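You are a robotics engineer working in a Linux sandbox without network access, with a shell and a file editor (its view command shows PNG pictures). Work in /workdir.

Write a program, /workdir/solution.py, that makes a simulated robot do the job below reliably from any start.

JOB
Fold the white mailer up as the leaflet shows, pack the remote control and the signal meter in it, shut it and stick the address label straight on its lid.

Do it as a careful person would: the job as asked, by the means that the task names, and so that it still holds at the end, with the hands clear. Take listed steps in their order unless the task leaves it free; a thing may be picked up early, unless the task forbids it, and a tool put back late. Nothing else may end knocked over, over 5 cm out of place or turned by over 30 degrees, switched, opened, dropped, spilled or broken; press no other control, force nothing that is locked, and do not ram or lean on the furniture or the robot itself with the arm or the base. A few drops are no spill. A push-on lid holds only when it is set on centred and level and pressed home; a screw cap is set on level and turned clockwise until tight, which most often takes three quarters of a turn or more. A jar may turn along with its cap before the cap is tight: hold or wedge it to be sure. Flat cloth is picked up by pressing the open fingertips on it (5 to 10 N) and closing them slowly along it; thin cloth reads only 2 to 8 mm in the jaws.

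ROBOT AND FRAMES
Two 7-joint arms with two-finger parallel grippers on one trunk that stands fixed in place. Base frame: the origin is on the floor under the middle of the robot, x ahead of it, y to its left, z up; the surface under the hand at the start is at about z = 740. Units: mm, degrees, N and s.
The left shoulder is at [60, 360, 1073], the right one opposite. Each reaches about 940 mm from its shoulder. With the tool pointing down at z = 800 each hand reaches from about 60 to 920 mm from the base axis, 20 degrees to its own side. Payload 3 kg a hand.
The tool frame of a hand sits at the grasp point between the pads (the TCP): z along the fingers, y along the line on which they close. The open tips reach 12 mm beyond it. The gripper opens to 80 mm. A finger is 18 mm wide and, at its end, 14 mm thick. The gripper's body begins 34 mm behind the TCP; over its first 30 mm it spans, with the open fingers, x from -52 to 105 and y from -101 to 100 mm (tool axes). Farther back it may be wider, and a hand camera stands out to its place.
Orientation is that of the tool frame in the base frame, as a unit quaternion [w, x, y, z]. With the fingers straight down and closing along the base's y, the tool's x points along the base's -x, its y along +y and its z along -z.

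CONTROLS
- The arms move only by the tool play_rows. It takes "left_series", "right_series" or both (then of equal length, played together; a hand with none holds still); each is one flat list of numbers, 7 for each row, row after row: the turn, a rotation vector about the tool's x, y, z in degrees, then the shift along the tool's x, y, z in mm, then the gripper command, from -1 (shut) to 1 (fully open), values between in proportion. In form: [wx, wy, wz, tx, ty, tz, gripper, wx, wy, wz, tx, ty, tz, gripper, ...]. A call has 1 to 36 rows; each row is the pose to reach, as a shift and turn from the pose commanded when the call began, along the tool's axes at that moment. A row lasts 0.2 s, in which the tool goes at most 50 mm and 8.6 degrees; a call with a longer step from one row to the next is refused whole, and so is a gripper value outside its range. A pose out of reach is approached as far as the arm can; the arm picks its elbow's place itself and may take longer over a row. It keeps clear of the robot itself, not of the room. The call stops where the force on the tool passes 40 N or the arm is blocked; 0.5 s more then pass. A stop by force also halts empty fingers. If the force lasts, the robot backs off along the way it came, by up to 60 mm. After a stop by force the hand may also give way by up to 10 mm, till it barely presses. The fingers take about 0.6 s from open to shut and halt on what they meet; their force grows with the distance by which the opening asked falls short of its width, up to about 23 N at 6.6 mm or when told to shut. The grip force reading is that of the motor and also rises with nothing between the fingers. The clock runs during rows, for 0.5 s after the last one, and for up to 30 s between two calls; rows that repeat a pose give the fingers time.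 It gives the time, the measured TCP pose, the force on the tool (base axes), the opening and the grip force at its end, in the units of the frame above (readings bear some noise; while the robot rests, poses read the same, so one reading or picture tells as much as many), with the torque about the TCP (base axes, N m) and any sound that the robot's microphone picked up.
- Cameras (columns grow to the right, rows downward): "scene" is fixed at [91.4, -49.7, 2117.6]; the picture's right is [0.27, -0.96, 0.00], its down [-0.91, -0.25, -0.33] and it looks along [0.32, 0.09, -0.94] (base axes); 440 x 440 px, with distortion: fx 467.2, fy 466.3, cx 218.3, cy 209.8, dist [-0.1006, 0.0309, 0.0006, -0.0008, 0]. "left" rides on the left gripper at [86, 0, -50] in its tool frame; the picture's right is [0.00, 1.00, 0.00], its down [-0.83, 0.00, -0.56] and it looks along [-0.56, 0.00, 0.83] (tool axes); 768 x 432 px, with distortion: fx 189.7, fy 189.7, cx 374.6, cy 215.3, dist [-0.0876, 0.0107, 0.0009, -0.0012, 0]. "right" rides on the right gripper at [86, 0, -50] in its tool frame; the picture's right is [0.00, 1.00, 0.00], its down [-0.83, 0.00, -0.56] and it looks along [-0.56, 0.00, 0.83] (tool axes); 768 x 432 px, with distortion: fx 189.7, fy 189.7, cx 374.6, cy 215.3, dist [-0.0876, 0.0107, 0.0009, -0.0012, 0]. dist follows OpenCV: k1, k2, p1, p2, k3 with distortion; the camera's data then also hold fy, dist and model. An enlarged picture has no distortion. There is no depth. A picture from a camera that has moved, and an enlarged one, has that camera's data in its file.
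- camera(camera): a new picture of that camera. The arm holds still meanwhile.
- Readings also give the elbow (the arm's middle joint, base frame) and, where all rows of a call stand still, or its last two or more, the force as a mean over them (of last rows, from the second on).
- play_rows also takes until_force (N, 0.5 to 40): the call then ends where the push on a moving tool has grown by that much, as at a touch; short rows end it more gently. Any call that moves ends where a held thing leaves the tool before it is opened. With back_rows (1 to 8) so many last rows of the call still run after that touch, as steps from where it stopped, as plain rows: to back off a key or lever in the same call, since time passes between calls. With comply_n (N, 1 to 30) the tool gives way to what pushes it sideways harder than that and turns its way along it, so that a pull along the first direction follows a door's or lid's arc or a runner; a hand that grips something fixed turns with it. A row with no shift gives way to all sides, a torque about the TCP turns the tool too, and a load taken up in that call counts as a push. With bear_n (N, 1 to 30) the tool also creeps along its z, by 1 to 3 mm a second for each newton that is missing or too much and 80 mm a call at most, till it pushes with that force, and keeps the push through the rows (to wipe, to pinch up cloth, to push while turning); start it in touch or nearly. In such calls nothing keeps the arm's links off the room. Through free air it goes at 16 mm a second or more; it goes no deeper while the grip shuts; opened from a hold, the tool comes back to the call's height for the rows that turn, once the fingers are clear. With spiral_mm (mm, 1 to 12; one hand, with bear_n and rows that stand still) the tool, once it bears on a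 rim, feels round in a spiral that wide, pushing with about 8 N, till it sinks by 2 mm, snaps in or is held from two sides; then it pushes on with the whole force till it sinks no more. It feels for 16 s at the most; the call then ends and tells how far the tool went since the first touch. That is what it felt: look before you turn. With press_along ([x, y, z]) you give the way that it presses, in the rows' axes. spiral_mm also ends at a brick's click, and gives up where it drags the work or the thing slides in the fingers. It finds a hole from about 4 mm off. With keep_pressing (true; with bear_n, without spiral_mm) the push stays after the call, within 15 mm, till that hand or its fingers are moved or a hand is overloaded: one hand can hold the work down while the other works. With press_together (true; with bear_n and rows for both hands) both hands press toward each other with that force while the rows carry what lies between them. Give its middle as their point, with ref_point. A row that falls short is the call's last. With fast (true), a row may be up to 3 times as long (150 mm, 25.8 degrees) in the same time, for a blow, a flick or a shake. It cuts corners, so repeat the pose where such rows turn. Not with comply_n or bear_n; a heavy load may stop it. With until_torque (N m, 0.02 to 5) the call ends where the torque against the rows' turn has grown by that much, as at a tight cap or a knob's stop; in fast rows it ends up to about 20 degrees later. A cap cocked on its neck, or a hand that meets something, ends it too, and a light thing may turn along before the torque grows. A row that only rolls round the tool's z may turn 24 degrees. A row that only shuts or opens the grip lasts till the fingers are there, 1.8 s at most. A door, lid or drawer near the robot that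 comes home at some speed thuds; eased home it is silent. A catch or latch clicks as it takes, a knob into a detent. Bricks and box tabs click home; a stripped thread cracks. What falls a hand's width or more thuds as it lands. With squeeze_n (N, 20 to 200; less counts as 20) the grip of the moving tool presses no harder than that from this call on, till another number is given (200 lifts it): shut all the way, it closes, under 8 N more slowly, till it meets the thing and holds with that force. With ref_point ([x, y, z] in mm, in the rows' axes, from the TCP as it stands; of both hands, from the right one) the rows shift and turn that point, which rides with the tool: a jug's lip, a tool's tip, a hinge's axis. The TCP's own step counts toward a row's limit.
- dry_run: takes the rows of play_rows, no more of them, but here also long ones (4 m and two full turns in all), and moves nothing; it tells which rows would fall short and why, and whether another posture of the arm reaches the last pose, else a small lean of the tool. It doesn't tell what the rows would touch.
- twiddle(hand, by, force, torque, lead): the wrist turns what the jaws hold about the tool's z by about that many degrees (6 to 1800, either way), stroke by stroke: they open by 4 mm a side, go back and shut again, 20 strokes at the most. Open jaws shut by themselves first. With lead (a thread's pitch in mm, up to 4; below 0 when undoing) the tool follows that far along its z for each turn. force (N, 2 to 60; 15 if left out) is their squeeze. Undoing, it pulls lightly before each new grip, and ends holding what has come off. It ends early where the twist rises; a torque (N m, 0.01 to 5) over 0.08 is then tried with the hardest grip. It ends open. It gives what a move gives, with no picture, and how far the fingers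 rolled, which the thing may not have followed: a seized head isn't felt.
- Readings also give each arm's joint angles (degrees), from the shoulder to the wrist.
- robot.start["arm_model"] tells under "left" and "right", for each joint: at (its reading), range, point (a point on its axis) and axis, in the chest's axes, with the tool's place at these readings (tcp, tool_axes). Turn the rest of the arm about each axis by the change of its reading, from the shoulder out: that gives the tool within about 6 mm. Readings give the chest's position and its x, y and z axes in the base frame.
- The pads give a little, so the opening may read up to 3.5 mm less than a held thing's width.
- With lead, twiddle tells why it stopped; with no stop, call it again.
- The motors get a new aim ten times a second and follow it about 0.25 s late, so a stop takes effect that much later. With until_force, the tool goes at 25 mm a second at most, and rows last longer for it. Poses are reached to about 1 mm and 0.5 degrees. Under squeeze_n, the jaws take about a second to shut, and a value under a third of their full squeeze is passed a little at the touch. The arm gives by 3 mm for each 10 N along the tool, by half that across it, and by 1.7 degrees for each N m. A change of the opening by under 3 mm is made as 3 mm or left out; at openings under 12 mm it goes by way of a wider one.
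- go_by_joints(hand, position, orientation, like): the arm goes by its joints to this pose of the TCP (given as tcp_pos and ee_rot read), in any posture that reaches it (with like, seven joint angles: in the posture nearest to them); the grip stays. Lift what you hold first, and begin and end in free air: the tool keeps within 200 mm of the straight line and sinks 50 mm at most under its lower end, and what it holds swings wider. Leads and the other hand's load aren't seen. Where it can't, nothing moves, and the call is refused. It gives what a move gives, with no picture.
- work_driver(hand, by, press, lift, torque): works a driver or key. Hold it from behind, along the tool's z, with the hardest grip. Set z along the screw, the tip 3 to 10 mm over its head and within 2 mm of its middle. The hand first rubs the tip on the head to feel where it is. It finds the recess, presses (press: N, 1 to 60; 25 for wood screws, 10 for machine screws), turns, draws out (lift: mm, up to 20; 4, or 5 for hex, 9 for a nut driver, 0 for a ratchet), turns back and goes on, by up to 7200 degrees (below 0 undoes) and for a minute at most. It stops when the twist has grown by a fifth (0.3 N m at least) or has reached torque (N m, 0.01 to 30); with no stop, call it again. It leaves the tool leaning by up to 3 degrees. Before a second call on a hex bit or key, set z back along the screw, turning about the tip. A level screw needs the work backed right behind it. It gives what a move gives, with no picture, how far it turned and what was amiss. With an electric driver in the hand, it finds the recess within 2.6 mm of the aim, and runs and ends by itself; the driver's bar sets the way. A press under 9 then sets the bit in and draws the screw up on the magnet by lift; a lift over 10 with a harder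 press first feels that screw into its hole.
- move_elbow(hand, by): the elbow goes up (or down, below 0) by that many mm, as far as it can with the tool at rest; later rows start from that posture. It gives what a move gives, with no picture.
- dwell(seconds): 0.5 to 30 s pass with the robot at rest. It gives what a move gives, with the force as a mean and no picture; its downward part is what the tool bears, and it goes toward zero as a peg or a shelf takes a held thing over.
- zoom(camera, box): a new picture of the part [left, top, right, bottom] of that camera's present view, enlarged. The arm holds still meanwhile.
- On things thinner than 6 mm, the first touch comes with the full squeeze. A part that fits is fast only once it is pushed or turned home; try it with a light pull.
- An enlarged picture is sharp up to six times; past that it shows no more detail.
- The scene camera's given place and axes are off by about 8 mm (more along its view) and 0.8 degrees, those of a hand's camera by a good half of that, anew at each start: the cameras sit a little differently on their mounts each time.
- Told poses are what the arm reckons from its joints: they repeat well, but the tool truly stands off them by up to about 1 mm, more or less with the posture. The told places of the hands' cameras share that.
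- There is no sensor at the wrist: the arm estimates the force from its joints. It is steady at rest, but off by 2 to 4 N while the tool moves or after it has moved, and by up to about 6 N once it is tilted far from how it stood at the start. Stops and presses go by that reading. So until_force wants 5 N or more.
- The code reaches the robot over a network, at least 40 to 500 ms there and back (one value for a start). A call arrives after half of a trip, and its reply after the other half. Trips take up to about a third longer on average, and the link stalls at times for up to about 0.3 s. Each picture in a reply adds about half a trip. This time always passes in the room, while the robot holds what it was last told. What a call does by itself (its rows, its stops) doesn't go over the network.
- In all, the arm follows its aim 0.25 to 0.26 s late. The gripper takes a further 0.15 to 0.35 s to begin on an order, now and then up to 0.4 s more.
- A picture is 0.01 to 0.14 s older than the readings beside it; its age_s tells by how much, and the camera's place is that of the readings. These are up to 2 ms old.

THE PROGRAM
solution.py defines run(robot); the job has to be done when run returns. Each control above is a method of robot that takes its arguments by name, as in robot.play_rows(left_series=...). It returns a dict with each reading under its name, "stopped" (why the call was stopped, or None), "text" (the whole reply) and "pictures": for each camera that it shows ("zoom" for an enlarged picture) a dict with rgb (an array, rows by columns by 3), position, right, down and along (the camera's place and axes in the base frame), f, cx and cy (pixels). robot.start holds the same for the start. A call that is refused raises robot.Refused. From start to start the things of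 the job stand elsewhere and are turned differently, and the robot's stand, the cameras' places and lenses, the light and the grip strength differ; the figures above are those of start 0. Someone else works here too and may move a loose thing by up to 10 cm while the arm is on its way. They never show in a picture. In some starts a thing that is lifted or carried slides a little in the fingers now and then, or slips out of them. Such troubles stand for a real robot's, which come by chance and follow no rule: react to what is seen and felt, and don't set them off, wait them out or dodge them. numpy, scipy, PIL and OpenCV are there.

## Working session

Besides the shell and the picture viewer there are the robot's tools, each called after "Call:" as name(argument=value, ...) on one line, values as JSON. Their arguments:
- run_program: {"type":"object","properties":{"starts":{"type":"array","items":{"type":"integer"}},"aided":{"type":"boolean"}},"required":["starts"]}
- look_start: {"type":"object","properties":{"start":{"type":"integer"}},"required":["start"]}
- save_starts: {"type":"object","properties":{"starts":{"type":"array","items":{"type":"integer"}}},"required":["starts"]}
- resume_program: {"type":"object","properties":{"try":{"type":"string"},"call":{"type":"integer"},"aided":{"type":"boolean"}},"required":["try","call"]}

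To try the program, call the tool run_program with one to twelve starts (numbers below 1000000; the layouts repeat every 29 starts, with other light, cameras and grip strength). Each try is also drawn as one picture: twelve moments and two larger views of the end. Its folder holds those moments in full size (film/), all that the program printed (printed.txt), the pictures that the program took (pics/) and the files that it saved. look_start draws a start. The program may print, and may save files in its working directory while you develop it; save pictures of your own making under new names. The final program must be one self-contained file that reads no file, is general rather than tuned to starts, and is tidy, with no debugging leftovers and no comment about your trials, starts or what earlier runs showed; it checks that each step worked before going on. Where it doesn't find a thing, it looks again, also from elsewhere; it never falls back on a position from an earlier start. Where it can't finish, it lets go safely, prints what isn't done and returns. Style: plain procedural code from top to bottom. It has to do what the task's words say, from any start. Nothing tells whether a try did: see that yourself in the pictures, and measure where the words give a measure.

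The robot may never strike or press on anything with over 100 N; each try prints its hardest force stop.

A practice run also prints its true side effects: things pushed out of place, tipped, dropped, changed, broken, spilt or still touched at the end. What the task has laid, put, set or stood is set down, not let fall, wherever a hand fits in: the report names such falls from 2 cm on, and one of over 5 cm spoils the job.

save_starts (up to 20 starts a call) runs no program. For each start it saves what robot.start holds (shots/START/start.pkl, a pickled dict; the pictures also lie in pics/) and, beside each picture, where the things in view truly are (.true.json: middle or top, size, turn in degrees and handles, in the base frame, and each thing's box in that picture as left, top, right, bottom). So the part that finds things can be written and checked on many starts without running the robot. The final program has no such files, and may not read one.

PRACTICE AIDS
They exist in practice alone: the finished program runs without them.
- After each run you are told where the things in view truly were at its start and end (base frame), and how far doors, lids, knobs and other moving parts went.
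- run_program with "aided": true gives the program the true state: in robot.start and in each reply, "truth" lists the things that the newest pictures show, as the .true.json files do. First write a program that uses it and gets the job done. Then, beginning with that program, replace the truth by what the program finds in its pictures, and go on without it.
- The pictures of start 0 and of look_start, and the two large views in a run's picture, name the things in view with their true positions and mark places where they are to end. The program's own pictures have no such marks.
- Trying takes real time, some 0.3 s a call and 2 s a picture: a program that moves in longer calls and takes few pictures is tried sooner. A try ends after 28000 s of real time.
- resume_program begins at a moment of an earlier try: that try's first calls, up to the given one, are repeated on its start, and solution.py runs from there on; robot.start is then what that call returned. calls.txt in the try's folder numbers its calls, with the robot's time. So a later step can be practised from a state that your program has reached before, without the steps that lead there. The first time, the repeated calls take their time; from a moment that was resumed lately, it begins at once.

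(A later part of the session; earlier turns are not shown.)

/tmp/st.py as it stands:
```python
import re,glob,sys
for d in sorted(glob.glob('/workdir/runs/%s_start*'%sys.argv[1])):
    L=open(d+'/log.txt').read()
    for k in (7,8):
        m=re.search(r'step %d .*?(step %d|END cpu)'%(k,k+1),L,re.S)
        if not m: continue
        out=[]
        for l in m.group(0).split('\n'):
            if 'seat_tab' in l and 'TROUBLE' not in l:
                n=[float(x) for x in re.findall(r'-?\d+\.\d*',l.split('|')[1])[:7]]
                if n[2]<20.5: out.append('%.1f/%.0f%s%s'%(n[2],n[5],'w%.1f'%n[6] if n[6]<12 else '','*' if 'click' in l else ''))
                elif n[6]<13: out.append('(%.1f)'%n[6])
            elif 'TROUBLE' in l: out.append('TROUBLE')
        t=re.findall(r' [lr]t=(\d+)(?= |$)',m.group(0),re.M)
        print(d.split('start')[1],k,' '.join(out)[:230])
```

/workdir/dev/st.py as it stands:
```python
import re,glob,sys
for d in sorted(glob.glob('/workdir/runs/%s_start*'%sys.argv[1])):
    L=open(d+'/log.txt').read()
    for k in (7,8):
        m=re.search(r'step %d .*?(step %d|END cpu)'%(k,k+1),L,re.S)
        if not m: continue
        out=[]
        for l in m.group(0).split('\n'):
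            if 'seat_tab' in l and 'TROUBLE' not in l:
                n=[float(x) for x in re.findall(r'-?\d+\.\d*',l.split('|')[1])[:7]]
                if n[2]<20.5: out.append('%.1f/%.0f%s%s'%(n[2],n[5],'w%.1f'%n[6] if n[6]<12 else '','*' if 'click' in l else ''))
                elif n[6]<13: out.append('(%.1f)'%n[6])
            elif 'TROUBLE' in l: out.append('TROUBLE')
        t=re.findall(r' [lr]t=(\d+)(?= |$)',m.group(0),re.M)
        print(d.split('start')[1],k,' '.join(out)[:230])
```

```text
truly, at the end (base frame, mm): white mailer middle [478.0, 13.0, 919.0], turned -98.0 degrees; remote control middle [485.0, 488.0, 748.0], turned -155.0 degrees; white mailer inside top [482.0, 13.0, 921.0], turned -98.0 degrees; signal meter middle [632.0, 238.0, 748.0], turned -94.0 degrees; address label middle [621.0, -303.0, 815.0], turned -112.0 degrees; white mailer right inner wall middle [462.0, -74.0, 953.0], turned to 117.5 degrees (shut 90.0, open 0.0); white mailer right outer wall middle [461.0, -81.0, 950.0], turned to 90.3 degrees (shut 90.0, open 0.0); white mailer right wall top middle [458.0, -76.0, 980.0], turned to 62.1 degrees (shut 90.0, open 0.0); white mailer right front ear middle [434.0, -74.0, 943.0], turned to 89.8 degrees (shut 90.0, open 0.0); white mailer right back ear middle [495.0, -82.0, 956.0], turned to 89.9 degrees (shut 90.0, open 0.0); white mailer left front ear middle [449.0, 131.0, 940.0], turned to 25.8 degrees (shut 90.0, open 0.0); white mailer left outer wall middle [494.0, 138.0, 919.0], turned to 2.5 degrees (shut 90.0, open 0.0); white mailer left back ear middle [519.0, 102.0, 954.0], turned to 87.5 degrees (shut 90.0, open 0.0); white mailer front wall middle [424.0, 21.0, 941.0], turned to 91.5 degrees (shut 90.0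, open 0.0); white mailer left wall top middle [498.0, 170.0, 920.0], turned to 0.7 degrees (shut 90.0, open 0.0); white mailer back wall middle [529.0, 7.0, 956.0], turned to 80.8 degrees (shut 90.0, open 0.0)
truly, parts that move: white mailer right wall top turns from 90 (shut) to 0 (open) degrees: -0 at the start, -0.4 to 77 on the way, 62.1 at the end; white mailer right outer wall turns from 90 (shut) to 0 (open) degrees: -0 at the start, -0.8 to 90.5 on the way, 90.3 at the end; white mailer right inner wall turns from 90 (shut) to 0 (open) degrees: -0 at the start, -0 to 119.7 on the way, 117.5 at the end; white mailer right back ear turns from 90 (shut) to 0 (open) degrees: 0 at the start, -42.3 to 147.9 on the way, 89.9 at the end; white mailer left inner wall turns from 90 (shut) to 0 (open) degrees: -0 at the start, -0 to 0.5 on the way, 0.3 at the end; white mailer left wall top turns from 90 (shut) to 0 (open) degrees: -0 at the start, -0.4 to 7.5 on the way, 0.7 at the end; white mailer left back ear turns from 90 (shut) to 0 (open) degrees: 0 at the start, -42.3 to 147.9 on the way, 87.5 at the end; white mailer left outer wall turns from 90 (shut) to 0 (open) degrees: -0 at the start, -0.2 to 21.2 on the way, 2.5 at the end
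Trouble: a move was stopped: stopped in row 1 (left hand): the force on the tool passed its limit at 40 N (the readings are from after the stop); the commanded pose is now the measured one
Trouble: a move was stopped: stopped in row 11 (right hand): the force on the tool passed its limit at 40 N (the readings are from after the stop); the commanded pose is now the measured one
Trouble: a move was stopped: stopped in row 12 (right hand): the force on the tool passed its limit at 47 N (the readings are from after the stop); the commanded pose is now the measured one
Trouble: a move was stopped: stopped (right hand): the force on the tool passed its limit at 60 N (the readings are from after the stop); the commanded pose is now the measured one
Not done: folding the mailer, packing it, shutting it, labelling it
step 7 calls 306 t 588.7

start 118: the program ran to its end; ended at 1001 s after 507 calls; force stops 0; side effects: none; picture: runs/108_start118/film.png
truly, at the start (base frame, mm): white mailer middle [526.0, 139.0, 741.0], turned -89.0 degrees; remote control middle [548.0, 489.0, 748.0], turned 56.0 degrees; white mailer inside top [530.0, 139.0, 743.0], turned -89.0 degrees; signal meter middle [679.0, 460.0, 748.0], turned 163.0 degrees; address label middle [754.0, -183.0, 815.0], turned -80.0 degrees; white mailer right lid wing middle [690.0, 37.0, 741.0], turned to 0.0 degrees (shut 90.0, open 0.0); white mailer right back ear middle [609.0, 26.0, 741.0], turned to 0.0 degrees (shut 90.0, open 0.0); white mailer right wall top middle [530.0, -19.0, 741.0], turned to -0.0 degrees (shut 90.0, open 0.0); white mailer right outer wall middle [530.0, 14.0, 741.0], turned to -0.0 degrees (shut 90.0, open 0.0); white mailer right inner wall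 middle [531.0, -51.0, 741.0], turned to -0.0 degrees (shut 90.0, open 0.0); white mailer lid middle [687.0, 143.0, 741.0], turned to -0.0 degrees (shut 90.0, open 0.0); white mailer back wall middle [608.0, 141.0, 741.0], turned to -0.0 degrees (shut 90.0, open 0.0); white mailer left inner wall middle [522.0, 329.0, 741.0], turned to -0.0 degrees (shut 90.0, open 0.0); label feeder middle [794.0, -176.0, 777.0], turned -80.0 degrees; white mailer tuck flap middle [763.0, 145.0, 741.0], turned to -0.0 degrees (shut 90.0, open 0.0); white mailer left wall top middle [522.0, 297.0, 741.0], turned to -0.0 degrees (shut 90.0, open 0.0)
truly, at the end (base frame, mm): signal meter middle [518.0, 16.0, 767.0], turned 180.0 degrees; address label middle [541.0, 14.0, 800.0], turned 0.0 degrees; white mailer lid middle [519.0, 15.0, 798.0], turned to 91.5 degrees (shut 90.0, open 0.0); white mailer back wall middle [519.0, 65.0, 771.0], turned to 91.1 degrees (shut 90.0, open 0.0); white mailer right wall top middle [611.0, 15.0, 800.0], turned to 92.1 degrees (shut 90.0, open 0.0); white mailer front wall middle [519.0, -37.0, 771.0], turned to 89.3 degrees (shut 90.0, open 0.0); white mailer tuck flap middle [519.0, -34.0, 770.0], turned to 88.0 degrees (shut 90.0, open 0.0); white mailer right lid wing middle [604.0, 16.0, 777.0], turned to 89.0 degrees (shut 90.0, open 0.0); white mailer right inner wall middle [608.0, 15.0, 772.0], turned to 87.2 degrees (shut 90.0, open 0.0); white mailer left wall top middle [426.0, 14.0, 800.0], turned to 93.8 degrees (shut 90.0, open 0.0); white mailer right outer wall middle [615.0, 15.0, 771.0], turned to 89.5 degrees (shut 90.0, open 0.0); white mailer left front ear middle [426.0, -15.0, 770.0], turned to 89.4 degrees (shut 90.0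, open 0.0); white mailer left lid wing middle [434.0, 16.0, 777.0], turned to 90.0 degrees (shut 90.0, open 0.0); white mailer left inner wall middle [430.0, 14.0, 771.0], turned to 85.5 degrees (shut 90.0, open 0.0); white mailer left outer wall middle [423.0, 14.0, 771.0], turned to 89.6 degrees (shut 90.0, open 0.0); label feeder middle [794.0, -176.0, 777.0], turned -80.0 degrees
truly, parts that move: white mailer right lid wing turns from 90 (shut) to 0 (open) degrees: 0 at the start, 0 to 150.3 on the way, 89 at the end; white mailer right back ear turns from 90 (shut) to 0 (open) degrees: 0 at the start, -39.6 to 148.2 on the way, 89.5 at the end; white mailer right wall top turns from 90 (shut) to 0 (open) degrees: -0 at the start, -0.4 to 92.8 on the way, 92.1 at the end; white mailer right outer wall turns from 90 (shut) to 0 (open) degrees: -0 at the start, -0.9 to 90.4 on the way, 89.5 at the end; white mailer right inner wall turns from 90 (shut) to 0 (open) degrees: -0 at the start, -0 to 114.1 on the way, 87.2 at the end; white mailer lid turns from 90 (shut) to 0 (open) degrees: -0 at the start, -140 to 91.5 on the way, 91.5 at the end; white mailer back wall turns from 90 (shut) to 0 (open) degrees: -0 at the start, -0 to 149.6 on the way, 91.1 at the end; white mailer left inner wall turns from 90 (shut) to 0 (open) degrees: -0 at the start, -0 to 109.7 on the way, 85.5 at the end
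The mailer is folded, packed, shut and labelled.
step 14 calls 507 t 1000.2

start 120: the program ran to its end; ended at 151 s after 85 calls; force stops 1, the hardest at 40 N; side effects: none; picture: runs/108_start120/film.png
truly, at the start (base frame, mm): white mailer middle [472.0, -112.0, 741.0], turned -117.0 degrees; remote control middle [515.0, 335.0, 748.0], turned 50.0 degrees; white mailer inside top [476.0, -114.0, 743.0], turned -117.0 degrees; signal meter middle [653.0, 264.0, 748.0], turned -165.0 degrees; address label middle [686.0, -390.0, 815.0], turned -91.0 degrees; white mailer right back ear middle [492.0, -250.0, 741.0], turned to 0.0 degrees (shut 90.0, open 0.0); white mailer left inner wall middle [558.0, 58.0, 741.0], turned to -0.0 degrees (shut 90.0, open 0.0); white mailer right lid wing middle [568.0, -279.0, 741.0], turned to 0.0 degrees (shut 90.0, open 0.0); white mailer right wall top middle [401.0, -253.0, 741.0], turned to -0.0 degrees (shut 90.0, open 0.0); white mailer right outer wall middle [416.0, -224.0, 741.0], turned to -0.0 degrees (shut 90.0, open 0.0); white mailer right inner wall middle [386.0, -282.0, 741.0], turned to -0.0 degrees (shut 90.0, open 0.0); white mailer left wall top middle [544.0, 29.0, 741.0], turned to -0.0 degrees (shut 90.0, open 0.0); white mailer left front ear middle [453.0, 27.0, 741.0], turned to -0.0 degrees (shut 90.0, open 0.0); white mailer left outer wall middle [529.0, 0.0, 741.0], turned to -0.0 degrees (shut 90.0, open 0.0); white mailer back wall middle [545.0, -148.0, 741.0], turned to -0.0 degrees (shut 90.0, open 0.0); white mailer lid middle [616.0, -184.0, 741.0], turned to -0.0 degrees (shut 90.0, open 0.0)
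truly, at the end (base frame, mm): white mailer middle [437.0, -11.0, 742.0], turned -101.0 degrees; remote control middle [515.0, 335.0, 748.0], turned 50.0 degrees; white mailer inside top [441.0, -12.0, 743.0], turned -101.0 degrees; signal meter middle [653.0, 264.0, 748.0], turned -165.0 degrees; address label middle [686.0, -390.0, 815.0], turned -91.0 degrees; white mailer front wall middle [358.0, 5.0, 742.0], turned to 0.5 degrees (shut 90.0, open 0.0); white mailer left front ear middle [381.0, 117.0, 742.0], turned to 0.0 degrees (shut 90.0, open 0.0); white mailer right front ear middle [337.0, -108.0, 742.0], turned to 0.0 degrees (shut 90.0, open 0.0); white mailer left outer wall middle [462.0, 112.0, 742.0], turned to 0.0 degrees (shut 90.0, open 0.0); white mailer back wall middle [517.0, -27.0, 742.0], turned to -0.0 degrees (shut 90.0, open 0.0); white mailer left wall top middle [468.0, 144.0, 742.0], turned to 0.0 degrees (shut 90.0, open 0.0); white mailer right outer wall middle [413.0, -134.0, 742.0], turned to 0.0 degrees (shut 90.0, open 0.0); white mailer right back ear middle [493.0, -139.0, 742.0], turned to 0.0 degrees (shut 90.0, open 0.0); white mailer left inner wall middle [474.0, 176.0, 742.0], turned to -0.0 degrees (shut 90.0, open 0.0); white mailer lid middle [594.0, -42.0, 742.0], turned to 0.0 degrees (shut 90.0, open 0.0); white mailer right wall top middle [406.0, -166.0, 742.0], turned to 0.5 degrees (shut 90.0, open 0.0)
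truly, parts that move: white mailer right back ear turns from 90 (shut) to 0 (open) degrees: 0 at the start, 0 to 0 on the way, 0 at the end; white mailer left inner wall turns from 90 (shut) to 0 (open) degrees: -0 at the start, -0 to -0 on the way, -0 at the end; white mailer right lid wing turns from 90 (shut) to 0 (open) degrees: 0 at the start, 0 to 0 on the way, 0 at the end; white mailer right wall top turns from 90 (shut) to 0 (open) degrees: -0 at the start, -0 to 0.5 on the way, 0.5 at the end; white mailer right outer wall turns from 90 (shut) to 0 (open) degrees: -0 at the start, -0 to -0 on the way, 0 at the end; white mailer right inner wall turns from 90 (shut) to 0 (open) degrees: -0 at the start, -0 to -0 on the way, -0 at the end; white mailer left wall top turns from 90 (shut) to 0 (open) degrees: -0 at the start, -0 to -0 on the way, 0 at the end; white mailer left front ear turns from 90 (shut) to 0 (open) degrees: -0 at the start, -0 to 0.4 on the way, 0 at the end
Trouble: a move was stopped: stopped in row 12 (right hand): the force on the tool passed its limit at 40 N (the readings are from after the stop); the commanded pose is now the measured one
Trouble: a move was stopped: stopped in row 1 (left hand): the arm was blocked (hand on something outside); the commanded pose is now the measured one
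Trouble: a move was stopped: stopped in row 1 (left hand): the arm was blocked (hand on something outside); the commanded pose is now the measured one
Trouble: a move was stopped: stopped in row 3 (left hand): the arm was blocked (arm near the other arm); the commanded pose is now the measured one
Not done: folding the mailer, packing it, shutting it, labelling it
step 1 calls 85 t 150.9

start 121: the program ran to its end; ended at 1069 s after 553 calls; force stops 1, the hardest at 40 N; side effects: none; picture: runs/108_start121/film.png
truly, at the start (base frame, mm): white mailer middle [464.0, 17.0, 741.0], turned -164.0 degrees; remote control middle [457.0, 347.0, 748.0], turned 11.0 degrees; white mailer inside top [465.0, 13.0, 743.0], turned -164.0 degrees; signal meter middle [597.0, 201.0, 748.0], turned -18.0 degrees; address label middle [641.0, -383.0, 815.0], turned -99.0 degrees; white mailer left lid wing middle [611.0, -107.0, 741.0], turned to 0.0 degrees (shut 90.0, open 0.0); white mailer tuck flap middle [531.0, -210.0, 741.0], turned to -0.0 degrees (shut 90.0, open 0.0); white mailer lid middle [509.0, -137.0, 741.0], turned to -0.0 degrees (shut 90.0, open 0.0); white mailer left back ear middle [596.0, -27.0, 741.0], turned to 0.0 degrees (shut 90.0, open 0.0); white mailer back wall middle [487.0, -61.0, 741.0], turned to -0.0 degrees (shut 90.0, open 0.0); label feeder middle [681.0, -389.0, 777.0], turned -99.0 degrees; white mailer right lid wing middle [408.0, -168.0, 741.0], turned to 0.0 degrees (shut 90.0, open 0.0); white mailer left outer wall middle [584.0, 52.0, 741.0], turned to -0.0 degrees (shut 90.0, open 0.0); white mailer left wall top middle [616.0, 62.0, 741.0], turned to -0.0 degrees (shut 90.0, open 0.0); white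 mailer right back ear middle [376.0, -92.0, 741.0], turned to 0.0 degrees (shut 90.0, open 0.0); white mailer left inner wall middle [646.0, 71.0, 741.0], turned to -0.0 degrees (shut 90.0, open 0.0)
truly, at the end (base frame, mm): signal meter middle [446.0, 16.0, 767.0], turned -1.0 degrees; address label middle [469.0, 14.0, 800.0], turned 1.0 degrees; white mailer lid middle [448.0, 14.0, 798.0], turned to 91.5 degrees (shut 90.0, open 0.0); white mailer right wall top middle [540.0, 16.0, 801.0], turned to 89.7 degrees (shut 90.0, open 0.0); white mailer back wall middle [447.0, 65.0, 771.0], turned to 91.1 degrees (shut 90.0, open 0.0); white mailer front wall middle [449.0, -38.0, 771.0], turned to 89.3 degrees (shut 90.0, open 0.0); white mailer tuck flap middle [449.0, -35.0, 770.0], turned to 88.1 degrees (shut 90.0, open 0.0); white mailer right lid wing middle [532.0, 17.0, 777.0], turned to 89.4 degrees (shut 90.0, open 0.0); white mailer right inner wall middle [537.0, 16.0, 772.0], turned to 89.6 degrees (shut 90.0, open 0.0); white mailer right outer wall middle [544.0, 16.0, 771.0], turned to 89.5 degrees (shut 90.0, open 0.0); white mailer left wall top middle [355.0, 12.0, 800.0], turned to 93.8 degrees (shut 90.0, open 0.0); white mailer left front ear middle [356.0, -17.0, 770.0], turned to 89.4 degrees (shut 90.0, open 0.0); white mailer left lid wing middle [363.0, 13.0, 777.0], turned to 89.2 degrees (shut 90.0, open 0.0); white mailer left inner wall middle [359.0, 12.0, 771.0], turned to 85.5 degrees (shut 90.0, open 0.0); white mailer left outer wall middle [352.0, 12.0, 771.0], turned to 89.6 degrees (shut 90.0, open 0.0); label feeder middle [681.0, -389.0, 777.0], turned -99.0 degrees
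truly, parts that move: white mailer left lid wing turns from 90 (shut) to 0 (open) degrees: 0 at the start, 0 to 151.4 on the way, 89.2 at the end; white mailer tuck flap turns from 90 (shut) to 0 (open) degrees: -0 at the start, -0 to 112.7 on the way, 88.1 at the end; white mailer lid turns from 90 (shut) to 0 (open) degrees: -0 at the start, -140 to 91.5 on the way, 91.5 at the end; white mailer left back ear turns from 90 (shut) to 0 (open) degrees: 0 at the start, -32.3 to 148.5 on the way, 89.5 at the end; white mailer back wall turns from 90 (shut) to 0 (open) degrees: -0 at the start, -0.1 to 147.9 on the way, 91.1 at the end; white mailer right lid wing turns from 90 (shut) to 0 (open) degrees: 0 at the start, 0 to 152 on the way, 89.4 at the end; white mailer left outer wall turns from 90 (shut) to 0 (open) degrees: -0 at the start, -0.8 to 90.5 on the way, 89.6 at the end; white mailer left wall top turns from 90 (shut) to 0 (open) degrees: -0 at the start, -0.4 to 99.2 on the way, 93.8 at the end
The mailer is folded, packed, shut and labelled.
step 14 calls 553 t 1068.7

start 125: the program ran to its end; ended at 1167 s after 518 calls; force stops 1, the hardest at 40 N; side effects: none; picture: runs/108_start125/film.png
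truly, at the start (base frame, mm): white mailer middle [466.0, 72.0, 741.0], turned -150.0 degrees; remote control middle [390.0, 383.0, 748.0], turned -140.0 degrees; white mailer inside top [468.0, 69.0, 743.0], turned -150.0 degrees; signal meter middle [709.0, 356.0, 748.0], turned -154.0 degrees; address label middle [585.0, -319.0, 815.0], turned -55.0 degrees; leaflet middle [844.0, -26.0, 873.0], turned -98.0 degrees; label feeder middle [619.0, -295.0, 777.0], turned -55.0 degrees; white mailer tuck flap middle [584.0, -133.0, 741.0], turned to -0.0 degrees (shut 90.0, open 0.0); white mailer left lid wing middle [638.0, -15.0, 741.0], turned to 0.0 degrees (shut 90.0, open 0.0); white mailer lid middle [546.0, -67.0, 741.0], turned to -0.0 degrees (shut 90.0, open 0.0); white mailer left front ear middle [527.0, 198.0, 741.0], turned to -0.0 degrees (shut 90.0, open 0.0); white mailer right lid wing middle [454.0, -120.0, 741.0], turned to 0.0 degrees (shut 90.0, open 0.0); white mailer back wall middle [507.0, 2.0, 741.0], turned to -0.0 degrees (shut 90.0, open 0.0); white mailer front wall middle [426.0, 142.0, 741.0], turned to 0.0 degrees (shut 90.0, open 0.0); white mailer left back ear middle [606.0, 60.0, 741.0], turned to 0.0 degrees (shut 90.0, open 0.0); white mailer left wall top middle [604.0, 151.0, 741.0], turned to -0.0 degrees (shut 90.0, open 0.0)
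truly, at the end (base frame, mm): signal meter middle [449.0, 35.0, 767.0], turned 0.0 degrees; address label middle [469.0, 29.0, 800.0], turned 0.0 degrees; white mailer lid middle [447.0, 30.0, 798.0], turned to 91.5 degrees (shut 90.0, open 0.0); white mailer back wall middle [447.0, 81.0, 771.0], turned to 91.1 degrees (shut 90.0, open 0.0); white mailer right wall top middle [540.0, 31.0, 800.0], turned to 92.4 degrees (shut 90.0, open 0.0); white mailer front wall middle [447.0, -22.0, 771.0], turned to 89.3 degrees (shut 90.0, open 0.0); white mailer tuck flap middle [447.0, -19.0, 770.0], turned to 88.1 degrees (shut 90.0, open 0.0); white mailer right lid wing middle [532.0, 32.0, 777.0], turned to 89.5 degrees (shut 90.0, open 0.0); white mailer right inner wall middle [536.0, 30.0, 772.0], turned to 86.9 degrees (shut 90.0, open 0.0); white mailer right outer wall middle [543.0, 31.0, 771.0], turned to 89.5 degrees (shut 90.0, open 0.0); white mailer left wall top middle [354.0, 30.0, 800.0], turned to 93.7 degrees (shut 90.0, open 0.0); white mailer left front ear middle [354.0, 0.0, 770.0], turned to 89.4 degrees (shut 90.0, open 0.0); white mailer left lid wing middle [362.0, 31.0, 777.0], turned to 90.1 degrees (shut 90.0, open 0.0); white mailer left inner wall middle [358.0, 30.0, 771.0], turned to 85.6 degrees (shut 90.0, open 0.0); white mailer left outer wall middle [351.0, 30.0, 771.0], turned to 89.5 degrees (shut 90.0, open 0.0); label feeder middle [619.0, -295.0, 777.0], turned -55.0 degrees
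truly, parts that move: white mailer tuck flap turns from 90 (shut) to 0 (open) degrees: -0 at the start, -0 to 114.8 on the way, 88.1 at the end; white mailer left lid wing turns from 90 (shut) to 0 (open) degrees: 0 at the start, 0 to 152.3 on the way, 90.1 at the end; white mailer lid turns from 90 (shut) to 0 (open) degrees: -0 at the start, -140 to 91.5 on the way, 91.5 at the end; white mailer left front ear turns from 90 (shut) to 0 (open) degrees: -0 at the start, -30.6 to 144.3 on the way, 89.4 at the end; white mailer right lid wing turns from 90 (shut) to 0 (open) degrees: 0 at the start, 0 to 150.9 on the way, 89.5 at the end; white mailer back wall turns from 90 (shut) to 0 (open) degrees: -0 at the start, -0 to 151.7 on the way, 91.1 at the end; white mailer front wall turns from 90 (shut) to 0 (open) degrees: 0 at the start, 0 to 149.3 on the way, 89.3 at the end; white mailer left back ear turns from 90 (shut) to 0 (open) degrees: 0 at the start, -46.6 to 147.6 on the way, 89.5 at the end
The mailer is folded, packed, shut and labelled.
step 14 calls 518 t 1165.2

start 126: the program ran to its end; ended at 1037 s after 506 calls; force stops 0; side effects: none; picture: runs/108_start126/film.png
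truly, at the start (base frame, mm): white mailer middle [600.0, 135.0, 741.0], turned -89.0 degrees; remote control middle [505.0, 563.0, 748.0], turned 176.0 degrees; white mailer inside top [604.0, 135.0, 743.0], turned -89.0 degrees; signal meter middle [684.0, 539.0, 748.0], turned -175.0 degrees; address label middle [661.0, -220.0, 815.0], turned -91.0 degrees; white mailer left inner wall middle [595.0, 326.0, 741.0], turned to -0.0 degrees (shut 90.0, open 0.0); white mailer left wall top middle [596.0, 294.0, 741.0], turned to -0.0 degrees (shut 90.0, open 0.0); white mailer left front ear middle [518.0, 248.0, 741.0], turned to -0.0 degrees (shut 90.0, open 0.0); white mailer left outer wall middle [597.0, 261.0, 741.0], turned to -0.0 degrees (shut 90.0, open 0.0); white mailer right outer wall middle [603.0, 10.0, 741.0], turned to -0.0 degrees (shut 90.0, open 0.0); white mailer right wall top middle [604.0, -23.0, 741.0], turned to -0.0 degrees (shut 90.0, open 0.0); white mailer right inner wall middle [604.0, -55.0, 741.0], turned to -0.0 degrees (shut 90.0, open 0.0); white mailer right back ear middle [682.0, 22.0, 741.0], turned to 0.0 degrees (shut 90.0, open 0.0); white mailer right front ear middle [523.0, 19.0, 741.0], turned to -0.0 degrees (shut 90.0, open 0.0); white mailer left back ear middle [677.0, 252.0, 741.0], turned to 0.0 degrees (shut 90.0, open 0.0); white mailer back wall middle [681.0, 137.0, 741.0], turned to -0.0 degrees (shut 90.0, open 0.0)
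truly, at the end (base frame, mm): white mailer inside top [518.0, 20.0, 743.0], turned -10.0 degrees; signal meter middle [522.0, 15.0, 767.0], turned -11.0 degrees; address label middle [540.0, 10.0, 800.0], turned -10.0 degrees; white mailer right wall top middle [609.0, 0.0, 800.0], turned to 92.6 degrees (shut 90.0, open 0.0); white mailer lid middle [517.0, 16.0, 798.0], turned to 91.5 degrees (shut 90.0, open 0.0); white mailer back wall middle [526.0, 66.0, 771.0], turned to 91.1 degrees (shut 90.0, open 0.0); white mailer front wall middle [508.0, -35.0, 771.0], turned to 89.3 degrees (shut 90.0, open 0.0); white mailer tuck flap middle [509.0, -32.0, 770.0], turned to 88.1 degrees (shut 90.0, open 0.0); white mailer right lid wing middle [601.0, 3.0, 777.0], turned to 90.5 degrees (shut 90.0, open 0.0); white mailer left wall top middle [426.0, 32.0, 800.0], turned to 94.0 degrees (shut 90.0, open 0.0); white mailer right inner wall middle [605.0, 1.0, 772.0], turned to 86.7 degrees (shut 90.0, open 0.0); white mailer right outer wall middle [612.0, 0.0, 771.0], turned to 89.5 degrees (shut 90.0, open 0.0); white mailer left lid wing middle [434.0, 31.0, 777.0], turned to 89.5 degrees (shut 90.0, open 0.0); white mailer left inner wall middle [430.0, 31.0, 771.0], turned to 85.3 degrees (shut 90.0, open 0.0); white mailer left outer wall middle [423.0, 32.0, 771.0], turned to 89.6 degrees (shut 90.0, open 0.0); label feeder middle [702.0, -221.0, 777.0], turned -91.0 degrees
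truly, parts that move: white mailer left inner wall turns from 90 (shut) to 0 (open) degrees: -0 at the start, -0 to 109.2 on the way, 85.3 at the end; white mailer left wall top turns from 90 (shut) to 0 (open) degrees: -0 at the start, -0.4 to 98 on the way, 94 at the end; white mailer left front ear turns from 90 (shut) to 0 (open) degrees: -0 at the start, -30.1 to 144 on the way, 89.4 at the end; white mailer left outer wall turns from 90 (shut) to 0 (open) degrees: -0 at the start, -1.3 to 90.4 on the way, 89.6 at the end; white mailer right outer wall turns from 90 (shut) to 0 (open) degrees: -0 at the start, -0 to 90.5 on the way, 89.5 at the end; white mailer right wall top turns from 90 (shut) to 0 (open) degrees: -0 at the start, -0.4 to 92.7 on the way, 92.6 at the end; white mailer right inner wall turns from 90 (shut) to 0 (open) degrees: -0 at the start, -0 to 112.1 on the way, 86.7 at the end; white mailer right back ear turns from 90 (shut) to 0 (open) degrees: 0 at the start, -43 to 147.9 on the way, 89.5 at the end
The mailer is folded, packed, shut and labelled.
step 14 calls 506 t 1035.9

start 127: the program ran to its end; ended at 724 s after 339 calls; force stops 4, the hardest at 50 N; side effects: none; picture: runs/108_start127/film.png
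truly, at the start (base frame, mm): white mailer middle [553.0, 176.0, 741.0], turned -114.0 degrees; remote control middle [772.0, 422.0, 748.0], turned 70.0 degrees; white mailer inside top [557.0, 174.0, 743.0], turned -114.0 degrees; signal meter middle [564.0, 462.0, 748.0], turned -13.0 degrees; address label middle [700.0, -87.0, 815.0], turned -122.0 degrees; white mailer left front ear middle [527.0, 313.0, 741.0], turned to -0.0 degrees (shut 90.0, open 0.0); label feeder middle [735.0, -109.0, 777.0], turned -122.0 degrees; white mailer right lid wing middle [657.0, 14.0, 741.0], turned to 0.0 degrees (shut 90.0, open 0.0); white mailer left inner wall middle [630.0, 350.0, 741.0], turned to -0.0 degrees (shut 90.0, open 0.0); white mailer right back ear middle [579.0, 38.0, 741.0], turned to 0.0 degrees (shut 90.0, open 0.0); white mailer left wall top middle [617.0, 321.0, 741.0], turned to -0.0 degrees (shut 90.0, open 0.0); white mailer left outer wall middle [604.0, 291.0, 741.0], turned to -0.0 degrees (shut 90.0, open 0.0); white mailer lid middle [700.0, 111.0, 741.0], turned to -0.0 degrees (shut 90.0, open 0.0); white mailer right outer wall middle [502.0, 61.0, 741.0], turned to -0.0 degrees (shut 90.0, open 0.0); white mailer right wall top middle [489.0, 31.0, 741.0], turned to -0.0 degrees (shut 90.0, open 0.0); white mailer back wall middle [627.0, 143.0, 741.0], turned to -0.0 degrees (shut 90.0, open 0.0)
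truly, at the end (base frame, mm): white mailer middle [467.0, 50.0, 741.0], turned -104.0 degrees; remote control middle [772.0, 422.0, 748.0], turned 70.0 degrees; white mailer inside top [471.0, 49.0, 743.0], turned -104.0 degrees; signal meter middle [564.0, 462.0, 748.0], turned -13.0 degrees; address label middle [700.0, -87.0, 815.0], turned -122.0 degrees; white mailer right inner wall middle [442.0, -53.0, 803.0], turned to 70.1 degrees (shut 90.0, open 0.0); white mailer right wall top middle [436.0, -79.0, 791.0], turned to 41.1 degrees (shut 90.0, open 0.0); white mailer right front ear middle [414.0, -34.0, 772.0], turned to 85.9 degrees (shut 90.0, open 0.0); white mailer right back ear middle [480.0, -49.0, 774.0], turned to 86.1 degrees (shut 90.0, open 0.0); white mailer left front ear middle [458.0, 153.0, 772.0], turned to 77.5 degrees (shut 90.0, open 0.0); white mailer right lid wing middle [561.0, -59.0, 815.0], turned to 90.2 degrees (shut 90.0, open 0.0); white mailer right outer wall middle [440.0, -61.0, 764.0], turned to 50.6 degrees (shut 90.0, open 0.0); white mailer front wall middle [414.0, 63.0, 771.0], turned to 83.6 degrees (shut 90.0, open 0.0); white mailer back wall middle [523.0, 37.0, 770.0], turned to 77.1 degrees (shut 90.0, open 0.0); white mailer left back ear middle [524.0, 133.0, 774.0], turned to 87.3 degrees (shut 90.0, open 0.0); white mailer lid middle [578.0, 24.0, 794.0], turned to -83.3 degrees (shut 90.0, open 0.0)
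truly, parts that move: white mailer left front ear turns from 90 (shut) to 0 (open) degrees: -0 at the start, -27.9 to 144.1 on the way, 77.5 at the end; white mailer right lid wing turns from 90 (shut) to 0 (open) degrees: 0 at the start, 0 to 153.6 on the way, 90.2 at the end; white mailer left inner wall turns from 90 (shut) to 0 (open) degrees: -0 at the start, -0 to 5 on the way, 0.8 at the end; white mailer right back ear turns from 90 (shut) to 0 (open) degrees: 0 at the start, -35.9 to 147.8 on the way, 86.1 at the end; white mailer left wall top turns from 90 (shut) to 0 (open) degrees: -0 at the start, -0.5 to 6 on the way, 0.7 at the end; white mailer left outer wall turns from 90 (shut) to 0 (open) degrees: -0 at the start, -0.8 to 22.6 on the way, 9.2 at the end; white mailer lid turns from 90 (shut) to 0 (open) degrees: -0 at the start, -140 to -0 on the way, -83.3 at the end; white mailer right outer wall turns from 90 (shut) to 0 (open) degrees: -0 at the start, -0.4 to 90.5 on the way, 50.6 at the end
Trouble: a move was stopped: stopped in row 5 (right hand): the force on the tool passed its limit at 44 N (the readings are from after the stop); the commanded pose is now the measured one
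Trouble: a move was stopped: stopped in row 12 (right hand): the force on the tool passed its limit at 50 N (the readings are from after the stop); the commanded pose is now the measured one
Trouble: a move was stopped: stopped in row 2 (right hand): the force on the tool passed its limit at 44 N (the readings are from after the stop); the commanded pose is now the measured one
Not done: folding the mailer, packing it, shutting it, labelling it
step 7 calls 339 t 723.8

start 130: the program ran to its end; ended at 1366 s after 625 calls; force stops 1, the hardest at 48 N; side effects: none; picture: runs/108_start130/film.png
truly, at the start (base frame, mm): white mailer middle [366.0, -58.0, 741.0], turned -112.0 degrees; remote control middle [393.0, 247.0, 748.0], turned 159.0 degrees; white mailer inside top [370.0, -60.0, 743.0], turned -112.0 degrees; signal meter middle [559.0, 126.0, 748.0], turned -14.0 degrees; address label middle [445.0, -445.0, 815.0], turned -112.0 degrees; label feeder middle [483.0, -460.0, 777.0], turned -112.0 degrees; white mailer right lid wing middle [476.0, -216.0, 741.0], turned to 0.0 degrees (shut 90.0, open 0.0); white mailer right back ear middle [398.0, -195.0, 741.0], turned to 0.0 degrees (shut 90.0, open 0.0); white mailer tuck flap middle [586.0, -146.0, 741.0], turned to -0.0 degrees (shut 90.0, open 0.0); white mailer lid middle [515.0, -118.0, 741.0], turned to -0.0 degrees (shut 90.0, open 0.0); white mailer right inner wall middle [296.0, -235.0, 741.0], turned to -0.0 degrees (shut 90.0, open 0.0); white mailer right wall top middle [308.0, -206.0, 741.0], turned to -0.0 degrees (shut 90.0, open 0.0); white mailer right outer wall middle [320.0, -175.0, 741.0], turned to -0.0 degrees (shut 90.0, open 0.0);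 white mailer back wall middle [441.0, -88.0, 741.0], turned to -0.0 degrees (shut 90.0, open 0.0); white mailer left inner wall middle [436.0, 119.0, 741.0], turned to -0.0 degrees (shut 90.0, open 0.0); white mailer left wall top middle [425.0, 89.0, 741.0], turned to -0.0 degrees (shut 90.0, open 0.0)
truly, at the end (base frame, mm): white mailer middle [448.0, 5.0, 741.0], turned 0.0 degrees; white mailer inside top [448.0, 9.0, 743.0], turned 0.0 degrees; signal meter middle [446.0, 8.0, 767.0], turned -1.0 degrees; address label middle [470.0, 5.0, 800.0], turned 0.0 degrees; white mailer lid middle [448.0, 6.0, 798.0], turned to 91.5 degrees (shut 90.0, open 0.0); white mailer back wall middle [448.0, 56.0, 771.0], turned to 91.2 degrees (shut 90.0, open 0.0); white mailer right wall top middle [540.0, 5.0, 801.0], turned to 90.0 degrees (shut 90.0, open 0.0); white mailer front wall middle [447.0, -47.0, 771.0], turned to 89.3 degrees (shut 90.0, open 0.0); white mailer tuck flap middle [447.0, -44.0, 770.0], turned to 88.1 degrees (shut 90.0, open 0.0); white mailer right back ear middle [540.0, 33.0, 769.0], turned to 89.5 degrees (shut 90.0, open 0.0); white mailer right lid wing middle [532.0, 6.0, 777.0], turned to 89.7 degrees (shut 90.0, open 0.0); white mailer right inner wall middle [537.0, 5.0, 772.0], turned to 89.3 degrees (shut 90.0, open 0.0); white mailer left wall top middle [355.0, 6.0, 800.0], turned to 93.7 degrees (shut 90.0, open 0.0); white mailer right outer wall middle [544.0, 5.0, 771.0], turned to 89.5 degrees (shut 90.0, open 0.0); white mailer left lid wing middle [363.0, 7.0, 777.0], turned to 89.4 degrees (shut 90.0, open 0.0); white mailer left front ear middle [355.0, -23.0, 770.0], turned to 89.4 degrees (shut 90.0, open 0.0)
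truly, parts that move: white mailer right lid wing turns from 90 (shut) to 0 (open) degrees: 0 at the start, 0 to 152.9 on the way, 89.7 at the end; white mailer right back ear turns from 90 (shut) to 0 (open) degrees: 0 at the start, -42.6 to 148.2 on the way, 89.5 at the end; white mailer tuck flap turns from 90 (shut) to 0 (open) degrees: -0 at the start, -0 to 116.9 on the way, 88.1 at the end; white mailer lid turns from 90 (shut) to 0 (open) degrees: -0 at the start, -140 to 91.5 on the way, 91.5 at the end; white mailer right inner wall turns from 90 (shut) to 0 (open) degrees: -0 at the start, -0 to 117.3 on the way, 89.3 at the end; white mailer right wall top turns from 90 (shut) to 0 (open) degrees: -0 at the start, -0.4 to 90.8 on the way, 90 at the end; white mailer right outer wall turns from 90 (shut) to 0 (open) degrees: -0 at the start, -0 to 90.5 on the way, 89.5 at the end; white mailer back wall turns from 90 (shut) to 0 (open) degrees: -0 at the start, -0 to 150.4 on the way, 91.2 at the end
Trouble: a move was stopped: stopped in row 3 (right hand): the force on the tool passed its limit at 48 N (the readings are from after the stop); the commanded pose is now the measured one
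The mailer is folded, packed, shut and labelled.
step 14 calls 625 t 1364.2
```

```bash
cd /workdir && cat dev/L; for d in runs/108_*; do echo $d; grep TROUBLE $d/log.txt | sed 's/a move was stopped: stopped//; s/the force on the tool passed its limit//; s/(the readings.*measured one//; s/run:[0-9]* //; s/achieve:[0-9]* //g' | cut -c1-190; done; python dev/st.py 108
```

```text
#!/bin/bash
# L run [from-pattern] [to-pattern] [width]
f=$(ls -d /workdir/runs/$1 /workdir/runs/$1_* 2>/dev/null | head -1)/log.txt
sed -n "/${2:-.}/,/${3:-END cpu}/p" $f | grep -v "\] zoom\|\] camera\|== find\|bring_hands\|work_place\|rise:" | sed 's/ play / /; s/\[ */[/g; s/  */ /g; s/\. / /g; s/\.\]/]/g; s/ \]/]/g; s/ [0-9]*s\]/]/' | cut -c1-${4:-200}
runs/108_start116
[147 242s] TROUBLE  in row 1 (left hand):  at 40 N   raise_back_wall:1283 pinch_card:1113 jaws:187 go:170 move:162
[299 576s] TROUBLE  in row 11 (right hand):  at 40 N   <lambda>:1873 roll_side:1379 seat_tab:1398 go:170 move:162
[304 585s] TROUBLE  (right hand):  at 60 N   fold_box:1873 look:801 bring_hands:763 travel:272 by_joints:262
runs/108_start118
runs/108_start120
[55 96s] TROUBLE  in row 12 (right hand):  at 40 N   make_ready:1156 slide_blank:1102 move:162
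[81 144s] TROUBLE  in row 1 (left hand): the arm was blocked (hand on something outside); the commanded pose is now the measured one  raise_front_wall:1236 pry_up:1204 edge_on:199 move:162
[83 146s] TROUBLE  in row 3 (left hand): the arm was blocked (arm near the other arm); the commanded pose is now the measured one  fold_box:1864 look:801 bring_hands:756 rise:740 go:170 move
runs/108_start121
runs/108_start125
runs/108_start126
runs/108_start127
[333 710s] TROUBLE  in row 5 (right hand):  at 44 N   <lambda>:1873 roll_side:1379 seat_tab:1400 go:170 move:162
[335 714s] TROUBLE  in row 2 (right hand):  at 44 N   fold_box:1873 look:801 bring_hands:756 rise:740 go:170 move:162
runs/108_start130
[343 736s] TROUBLE  in row 3 (right hand):  at 48 N   <lambda>:1873 roll_side:1379 seat_tab:1401 go:170 move:162
runs/108_start95
[51 94s] TROUBLE a finger came down on something by the remote  make_ready:1154 park:1494 pick_up:1458
[410 907s] TROUBLE  in row 3 (left hand):  at 40 N   <lambda>:1873 roll_side:1379 seat_tab:1401 go:170 move:162
runs/108_start99
[71 146s] TROUBLE  in row 11 (left hand):  at 44 N   make_ready:1156 slide_blank:1102 move:162
[354 720s] TROUBLE  in row 3 (right hand):  at 62 N   <lambda>:1873 roll_side:1379 seat_tab:1401 go:170 move:162
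116 7 (9.2) (9.2) 18.2/-0w9.2 TROUBLE TROUBLE
118 7 (9.1) (9.2) 17.8/15w9.5 17.3/25w10.2 16.9/23* 16.4/22 16.2/19 15.5/18
118 8 (9.2) (9.4) 16.5/14w9.5* 15.8/23w9.8 15.8/22 15.8/24 15.7/22 15.7/21
121 7 (9.0) (9.0) 18.5/17w9.0 18.4/26w9.3 17.9/23 18.1/23 18.1/24 18.1/20 (9.0) (9.3) 18.8/16w9.3 18.0/24w9.3 17.5/20 16.9/20* 16.3/17 15.7/21
121 8 (9.3) (9.6) 15.9/12w9.6* 15.6/22w10.2 15.5/20 15.1/24 15.3/20 15.3/22
125 7 (9.1) (9.4) 17.7/14w9.4 17.0/24w9.4 16.2/20* 15.7/20 15.7/21 15.5/21
125 8 (9.1) (10.1) 17.7/16w9.8 15.9/21w9.6* 15.5/19 15.4/21 15.4/22 15.3/22
126 7 (9.2) (9.4) 17.7/13w9.7 17.1/22w10.1 16.6/18* 15.7/22 15.5/21 15.3/21
126 8 (9.2) (9.4) 16.3/13w9.7* 15.7/21w9.7 15.6/20 15.6/21 15.6/21 15.5/19
127 7 (9.2) (9.2) (9.2) 18.5/3w9.2 TROUBLE TROUBLE
130 7 (9.4) (9.0) (9.4) (9.4) 18.0/0 TROUBLE (9.0) (9.0) 18.6/17w9.0 18.4/26w9.4 17.8/24 17.8/23 17.8/22 17.8/22 (9.0) (9.0) 18.7/16w9.4 17.5/24w9.4 16.8/18 16.6/21* 16.1/22 15.7/19
130 8 (9.4) (10.1) 17.9/18w10.1 17.9/28w10.1 17.8/28 17.9/24 18.1/23 18.0/25 (9.4) (9.4) 16.8/12w9.4* 15.9/19w9.4 15.9/19 15.7/23 15.5/24 15.5/21
95 7 (9.2) (9.7) 17.7/15w10.1 16.9/24w10.8 16.3/20* 15.7/21 15.5/22 15.5/19
95 8 (9.2) (9.9) 17.8/17w10.1 17.7/24w10.1 15.8/2* TROUBLE
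99 7 (9.2) (9.2) (9.2) (9.2) 18.2/1 TROUBLE (9.0) (9.0) 20.1/19w9.1 18.8/19w9.1 18.3/15 18.0/22 18.0/21 18.0/15 (9.1) (9.1) 17.9/14w9.4 17.4/24w9.8 16.8/21* 16.0/20 15.8/19 15.7/20
99 8 (9.2) (10.0) 16.4/12w9.6* 15.3/21w10.0 15.3/21 15.3/24 15.2/21 15.2/23
```

```bash
cd /workdir && tail -42 runs/108_start120/log.txt | cut -c1-250
```

```text
[50 87s] play feel_table:211 | l [-160.   -71.1   40.3] F[ 0.2 -0.5  1.1] w0.0 q[ 25  16   4 150  -4  14  33] | r [160.1  71.1  40.1] F[ 1.  -0.5 -0.4] w0.0 q[ 21  18   0 147   0  15  21]   
[51 88s] play feel_table:211 | l [-160.4  -70.8    6.7] F[-0.1 -0.   1.8] w0.0 q[ 26  23   2 148  -5   9  34] | r [160.   71.1   6.3] F[ 0.8 -1.2  0.3] w0.0 q[ 21  24   0 146   0  10  21]   
[52 90s] play feel_table:212 | l [-160.2  -71.4    0.4] F[-0.4 -0.7  3.6] w0.0 q[ 27  24   2 148  -5   8  34] | r [160.3  71.2   0.3] F[ 0.8 -2.8  3.9] w0.0 q[ 21  25   0 145   0  10  21]   
[53 91s] play feel_table:216 | l [-160.6  -71.3    3.1] F[-0.6  0.1  0.6] w0.0 q[ 27  23   2 148  -5   8  34] | r [160.5  71.3   3.1] F[-0.  -1.3  0.1] w0.0 q[ 21  25   0 145   0  10  21]   
[54 92s] play slide_blank:1101 | l [-157.6  -68.9    2. ] F[-0.8  0.1  0.4] w0.0 q[ 27  24   2 148  -5   8  34] | r [157.1  68.1   1.8] F[ 0.8 -0.4  0. ] w0.0 q[ 22  25   0 145   0  10  22]   
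[55 96s] play slide_blank:1102 | l [-157.5 -103.8    1.9] F[-0.3 -0.8  0.8] w0.0 q[ 29  22   1 154  -5   5  35] | r [123.3  52.7   3.4] F[-0.3 -0.1  0.2] w6.7 q[ 26  25   0 144   0  11  26]  STOP row 12 (right hand): passed its limit at 40 N  box@[-1
[55 96s] TROUBLE a move was stopped: stopped in row 12 (right hand): the force on the tool passed its limit at 40 N (the readings are from after the stop); the commanded pose is now the measured one  make_ready:1156 slide_blank:1102 move:162
[56 98s] play recover:1832 | r [123.3  52.6   3.4] F[ 0.4 -0.4  0. ] w31.1 q[ 26  25   0 144   0  11  26]   
[57 101s] play lift_off:228 | r [123.5  52.6 187.7] F[ 0.7 -1.4 -0.2] w31.1 q[ 26  -4   0 145   0  39  26]   
[58 105s] play lift_off:228 | l [-157.5 -103.8  188.3] F[ 0.4  0.1 -0.1] w0.0 q[ 26 -14   6 156   2  38  30]   
[59 106s] go_b bring_hands:761 | r [100.9 132.9 247.8] F[ 0.2 -1.1 -0.6] w31.1 q[ 22   9  -2 115   6  70  18]   
[60 109s] go_b bring_hands:765 | l [-157.9   55.8  248.1] F[-0.7 -0.7  0.8] w0.0 q[ 22  13   3 111   6  70  22]   
[61 111s] play bring_hands:766 | l [-157.9   55.5  248.1] F[-0.7 -0.9  0.7] w79.5 q[ 22  13   3 111   6  70  22] | r [100.7 132.8 247.7] F[ 0.5 -0.8  0.6] w79.9 q[ 22   9  -2 115   6  69  18]   
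[62 111s] zoom close_view:677 {'camera': 'left', 'box': [150, 24, 445, 287]}
[63 111s] zoom close_view:677 {'camera': 'right', 'box': [299, 12, 588, 286]}
[63 111s] == fit_box cpu 0.2 [ 438.   -11.2 -101.1] share 0.93 box err uv[0.2 0. ] yaw -0.1 (age 0) 
[63 111s] == work_place cpu 0.3 front [ 438.   -11.2 -101.1] -> [ 438.   -11.2 -101.1]
[64 116s] go_b bring_hands:761 | l [ -44.7 -129.6  160.7] F[-1.   2.3 -0.1] w79.5 q[ 80 -13 -33 163  34  19 -86]   
[65 119s] go_b bring_hands:765 | r [ 60.1  29.6 159.9] F[-0.4  1.5  0.1] w79.9 q[  9   2  27 147  45  20 -84]   
[66 122s] play bring_hands:766 | l [ -44.6 -130.   160.6] F[-1.   2.1 -0.2] w0.0 q[ 80 -14 -33 163  34  19 -86] | r [ 60.2  29.7 159.9] F[-0.3  1.5  0.1] w79.9 q[  9   2  27 147  45  20 -84]   
[67 123s] play hold_down:1186 | r [16.5 29.6 43.3] F[1.1 0.3 0.2] w79.9 q[ 11  28  30 138  48   1 -91]   
[68 124s] play hold_down:1186 | r [16.7 30.1 11.9] F[-0.1  1.  -0.3] w79.9 q[  8  35  33 136  48  -3 -93]   
[69 126s] play hold_down:1186 | r [17.  30.1  6.4] F[0.3 0.6 1.9] w79.9 q[  8  36  33 136  48  -4 -94]   
[70 128s] play bear:223 | r [16.7 30.3  6. ] F[ 2.8 -4.4 26.3] w79.9 q[  8  36  33 135  47  -4 -94]   
[71 129s] play bear:223 | r [16.7 30.2  6. ] F[ 1.2  2.6 26.6] w79.9 q[  8  36  33 136  47  -4 -94]   
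[72 132s] play feel_table:211 | l [ -16.7 -129.6   43.3] F[-1.1  1.3  0.4] w0.0 q[  12   21   43  149   78    2 -128]   
[73 135s] play feel_table:211 | l [ -16.7 -130.2    9.5] F[-0.4  1.1  0.4] w0.0 q[  -2   38   55  149   64  -13 -123]   
[74 137s] play feel_table:212 | l [ -16.4 -129.7    3.8] F[-0.9  0.7  6.6] w0.0 q[  -2   40   54  149   60  -14 -121]   
[75 138s] play feel_table:216 | l [ -16.6 -130.3    6.8] F[-0.5  1.4  0.1] w0.0 q[  -2   39   54  149   61  -14 -121]   
[76 139s] play pry_up:1203 | l [ -16.5 -125.8    5.3] F[-0.1  0.9 -0.7] w0.0 q[  -2   39   53  149   60  -13 -121]   
[77 140s] play edge_on:199 | l [ -16.6 -123.9    4.4] F[-0.3  1.6 -0.6] w0.0 q[  -1   39   53  148   60  -13 -121]   
[78 141s] play edge_on:199 | l [ -16.5 -123.5    4.5] F[-1.  -0.3 -0.9] w0.0 q[  -1   38   52  148   60  -12 -121]   
[79 142s] play edge_on:199 | l [ -16.6 -123.2    4.5] F[-0.3 -3.3 -0.5] w0.0 q[  -1   38   52  148   60  -12 -121]   
[80 143s] play edge_on:199 | l [ -16.5 -123.1    4.5] F[-3.3 -4.7  3.4] w0.0 q[  -1   38   52  148   61  -12 -121]   
[81 144s] play edge_on:199 | l [ -16.5 -123.5    4.7] F[-0.9 -0.2  0. ] w0.0 q[  -1   38   52  148   60  -12 -121]  STOP row 1 (left hand): the arm was blocked (hand on something o 
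[81 144s] TROUBLE a move was stopped: stopped in row 1 (left hand): the arm was blocked (hand on something outside); the commanded pose is now the measured one  achieve:1847 raise_front_wall:1236 pry_up:1204 edge_on:199 move:162
[82 145s] play lift_off:228 | l [ -16.5 -123.5    4.7] F[-1.   0.3 -0.5] w0.0 q[  -1   38   52  148   60  -12 -121]  STOP row 1 (left hand): the arm was blocked (hand on something o 
[83 146s] play rise:740 | l [ -14.6 -122.6   55.9] F[ 0.3  2.1 -1.7] w0.0 q[   1   21   52  152   63    0 -115]  SHORT l row 3 (row 3: the arm would meet the other arm; short by 25.0 mm and 0.0 degrees) STOP row 3 (left hand): the arm was blocked (ar
[83 146s] TROUBLE a move was stopped: stopped in row 3 (left hand): the arm was blocked (arm near the other arm); the commanded pose is now the measured one  run:1909 fold_box:1864 achieve:2080 achieve:1850 look:801 bring_hands:756 rise:740 go:170 mo
[84 147s] play lift_off:228 | l [ -16.  -123.4   92. ] F[-0.7  1.7 -0.2] w0.0 q[   1   10   53  154   61   10 -108]  SHORT l row 3 (row 3: the arm would meet the other arm; short by 7.0 mm and 0.0 degrees)  
[85 151s] play lift_off:228 | r [ 16.5  30.2 188.8] F[-1.3  0.4 -1.2] w79.9 q[ 14   2  25 142  36  23 -73]   
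[85 151s] END cpu 12.020002801
```

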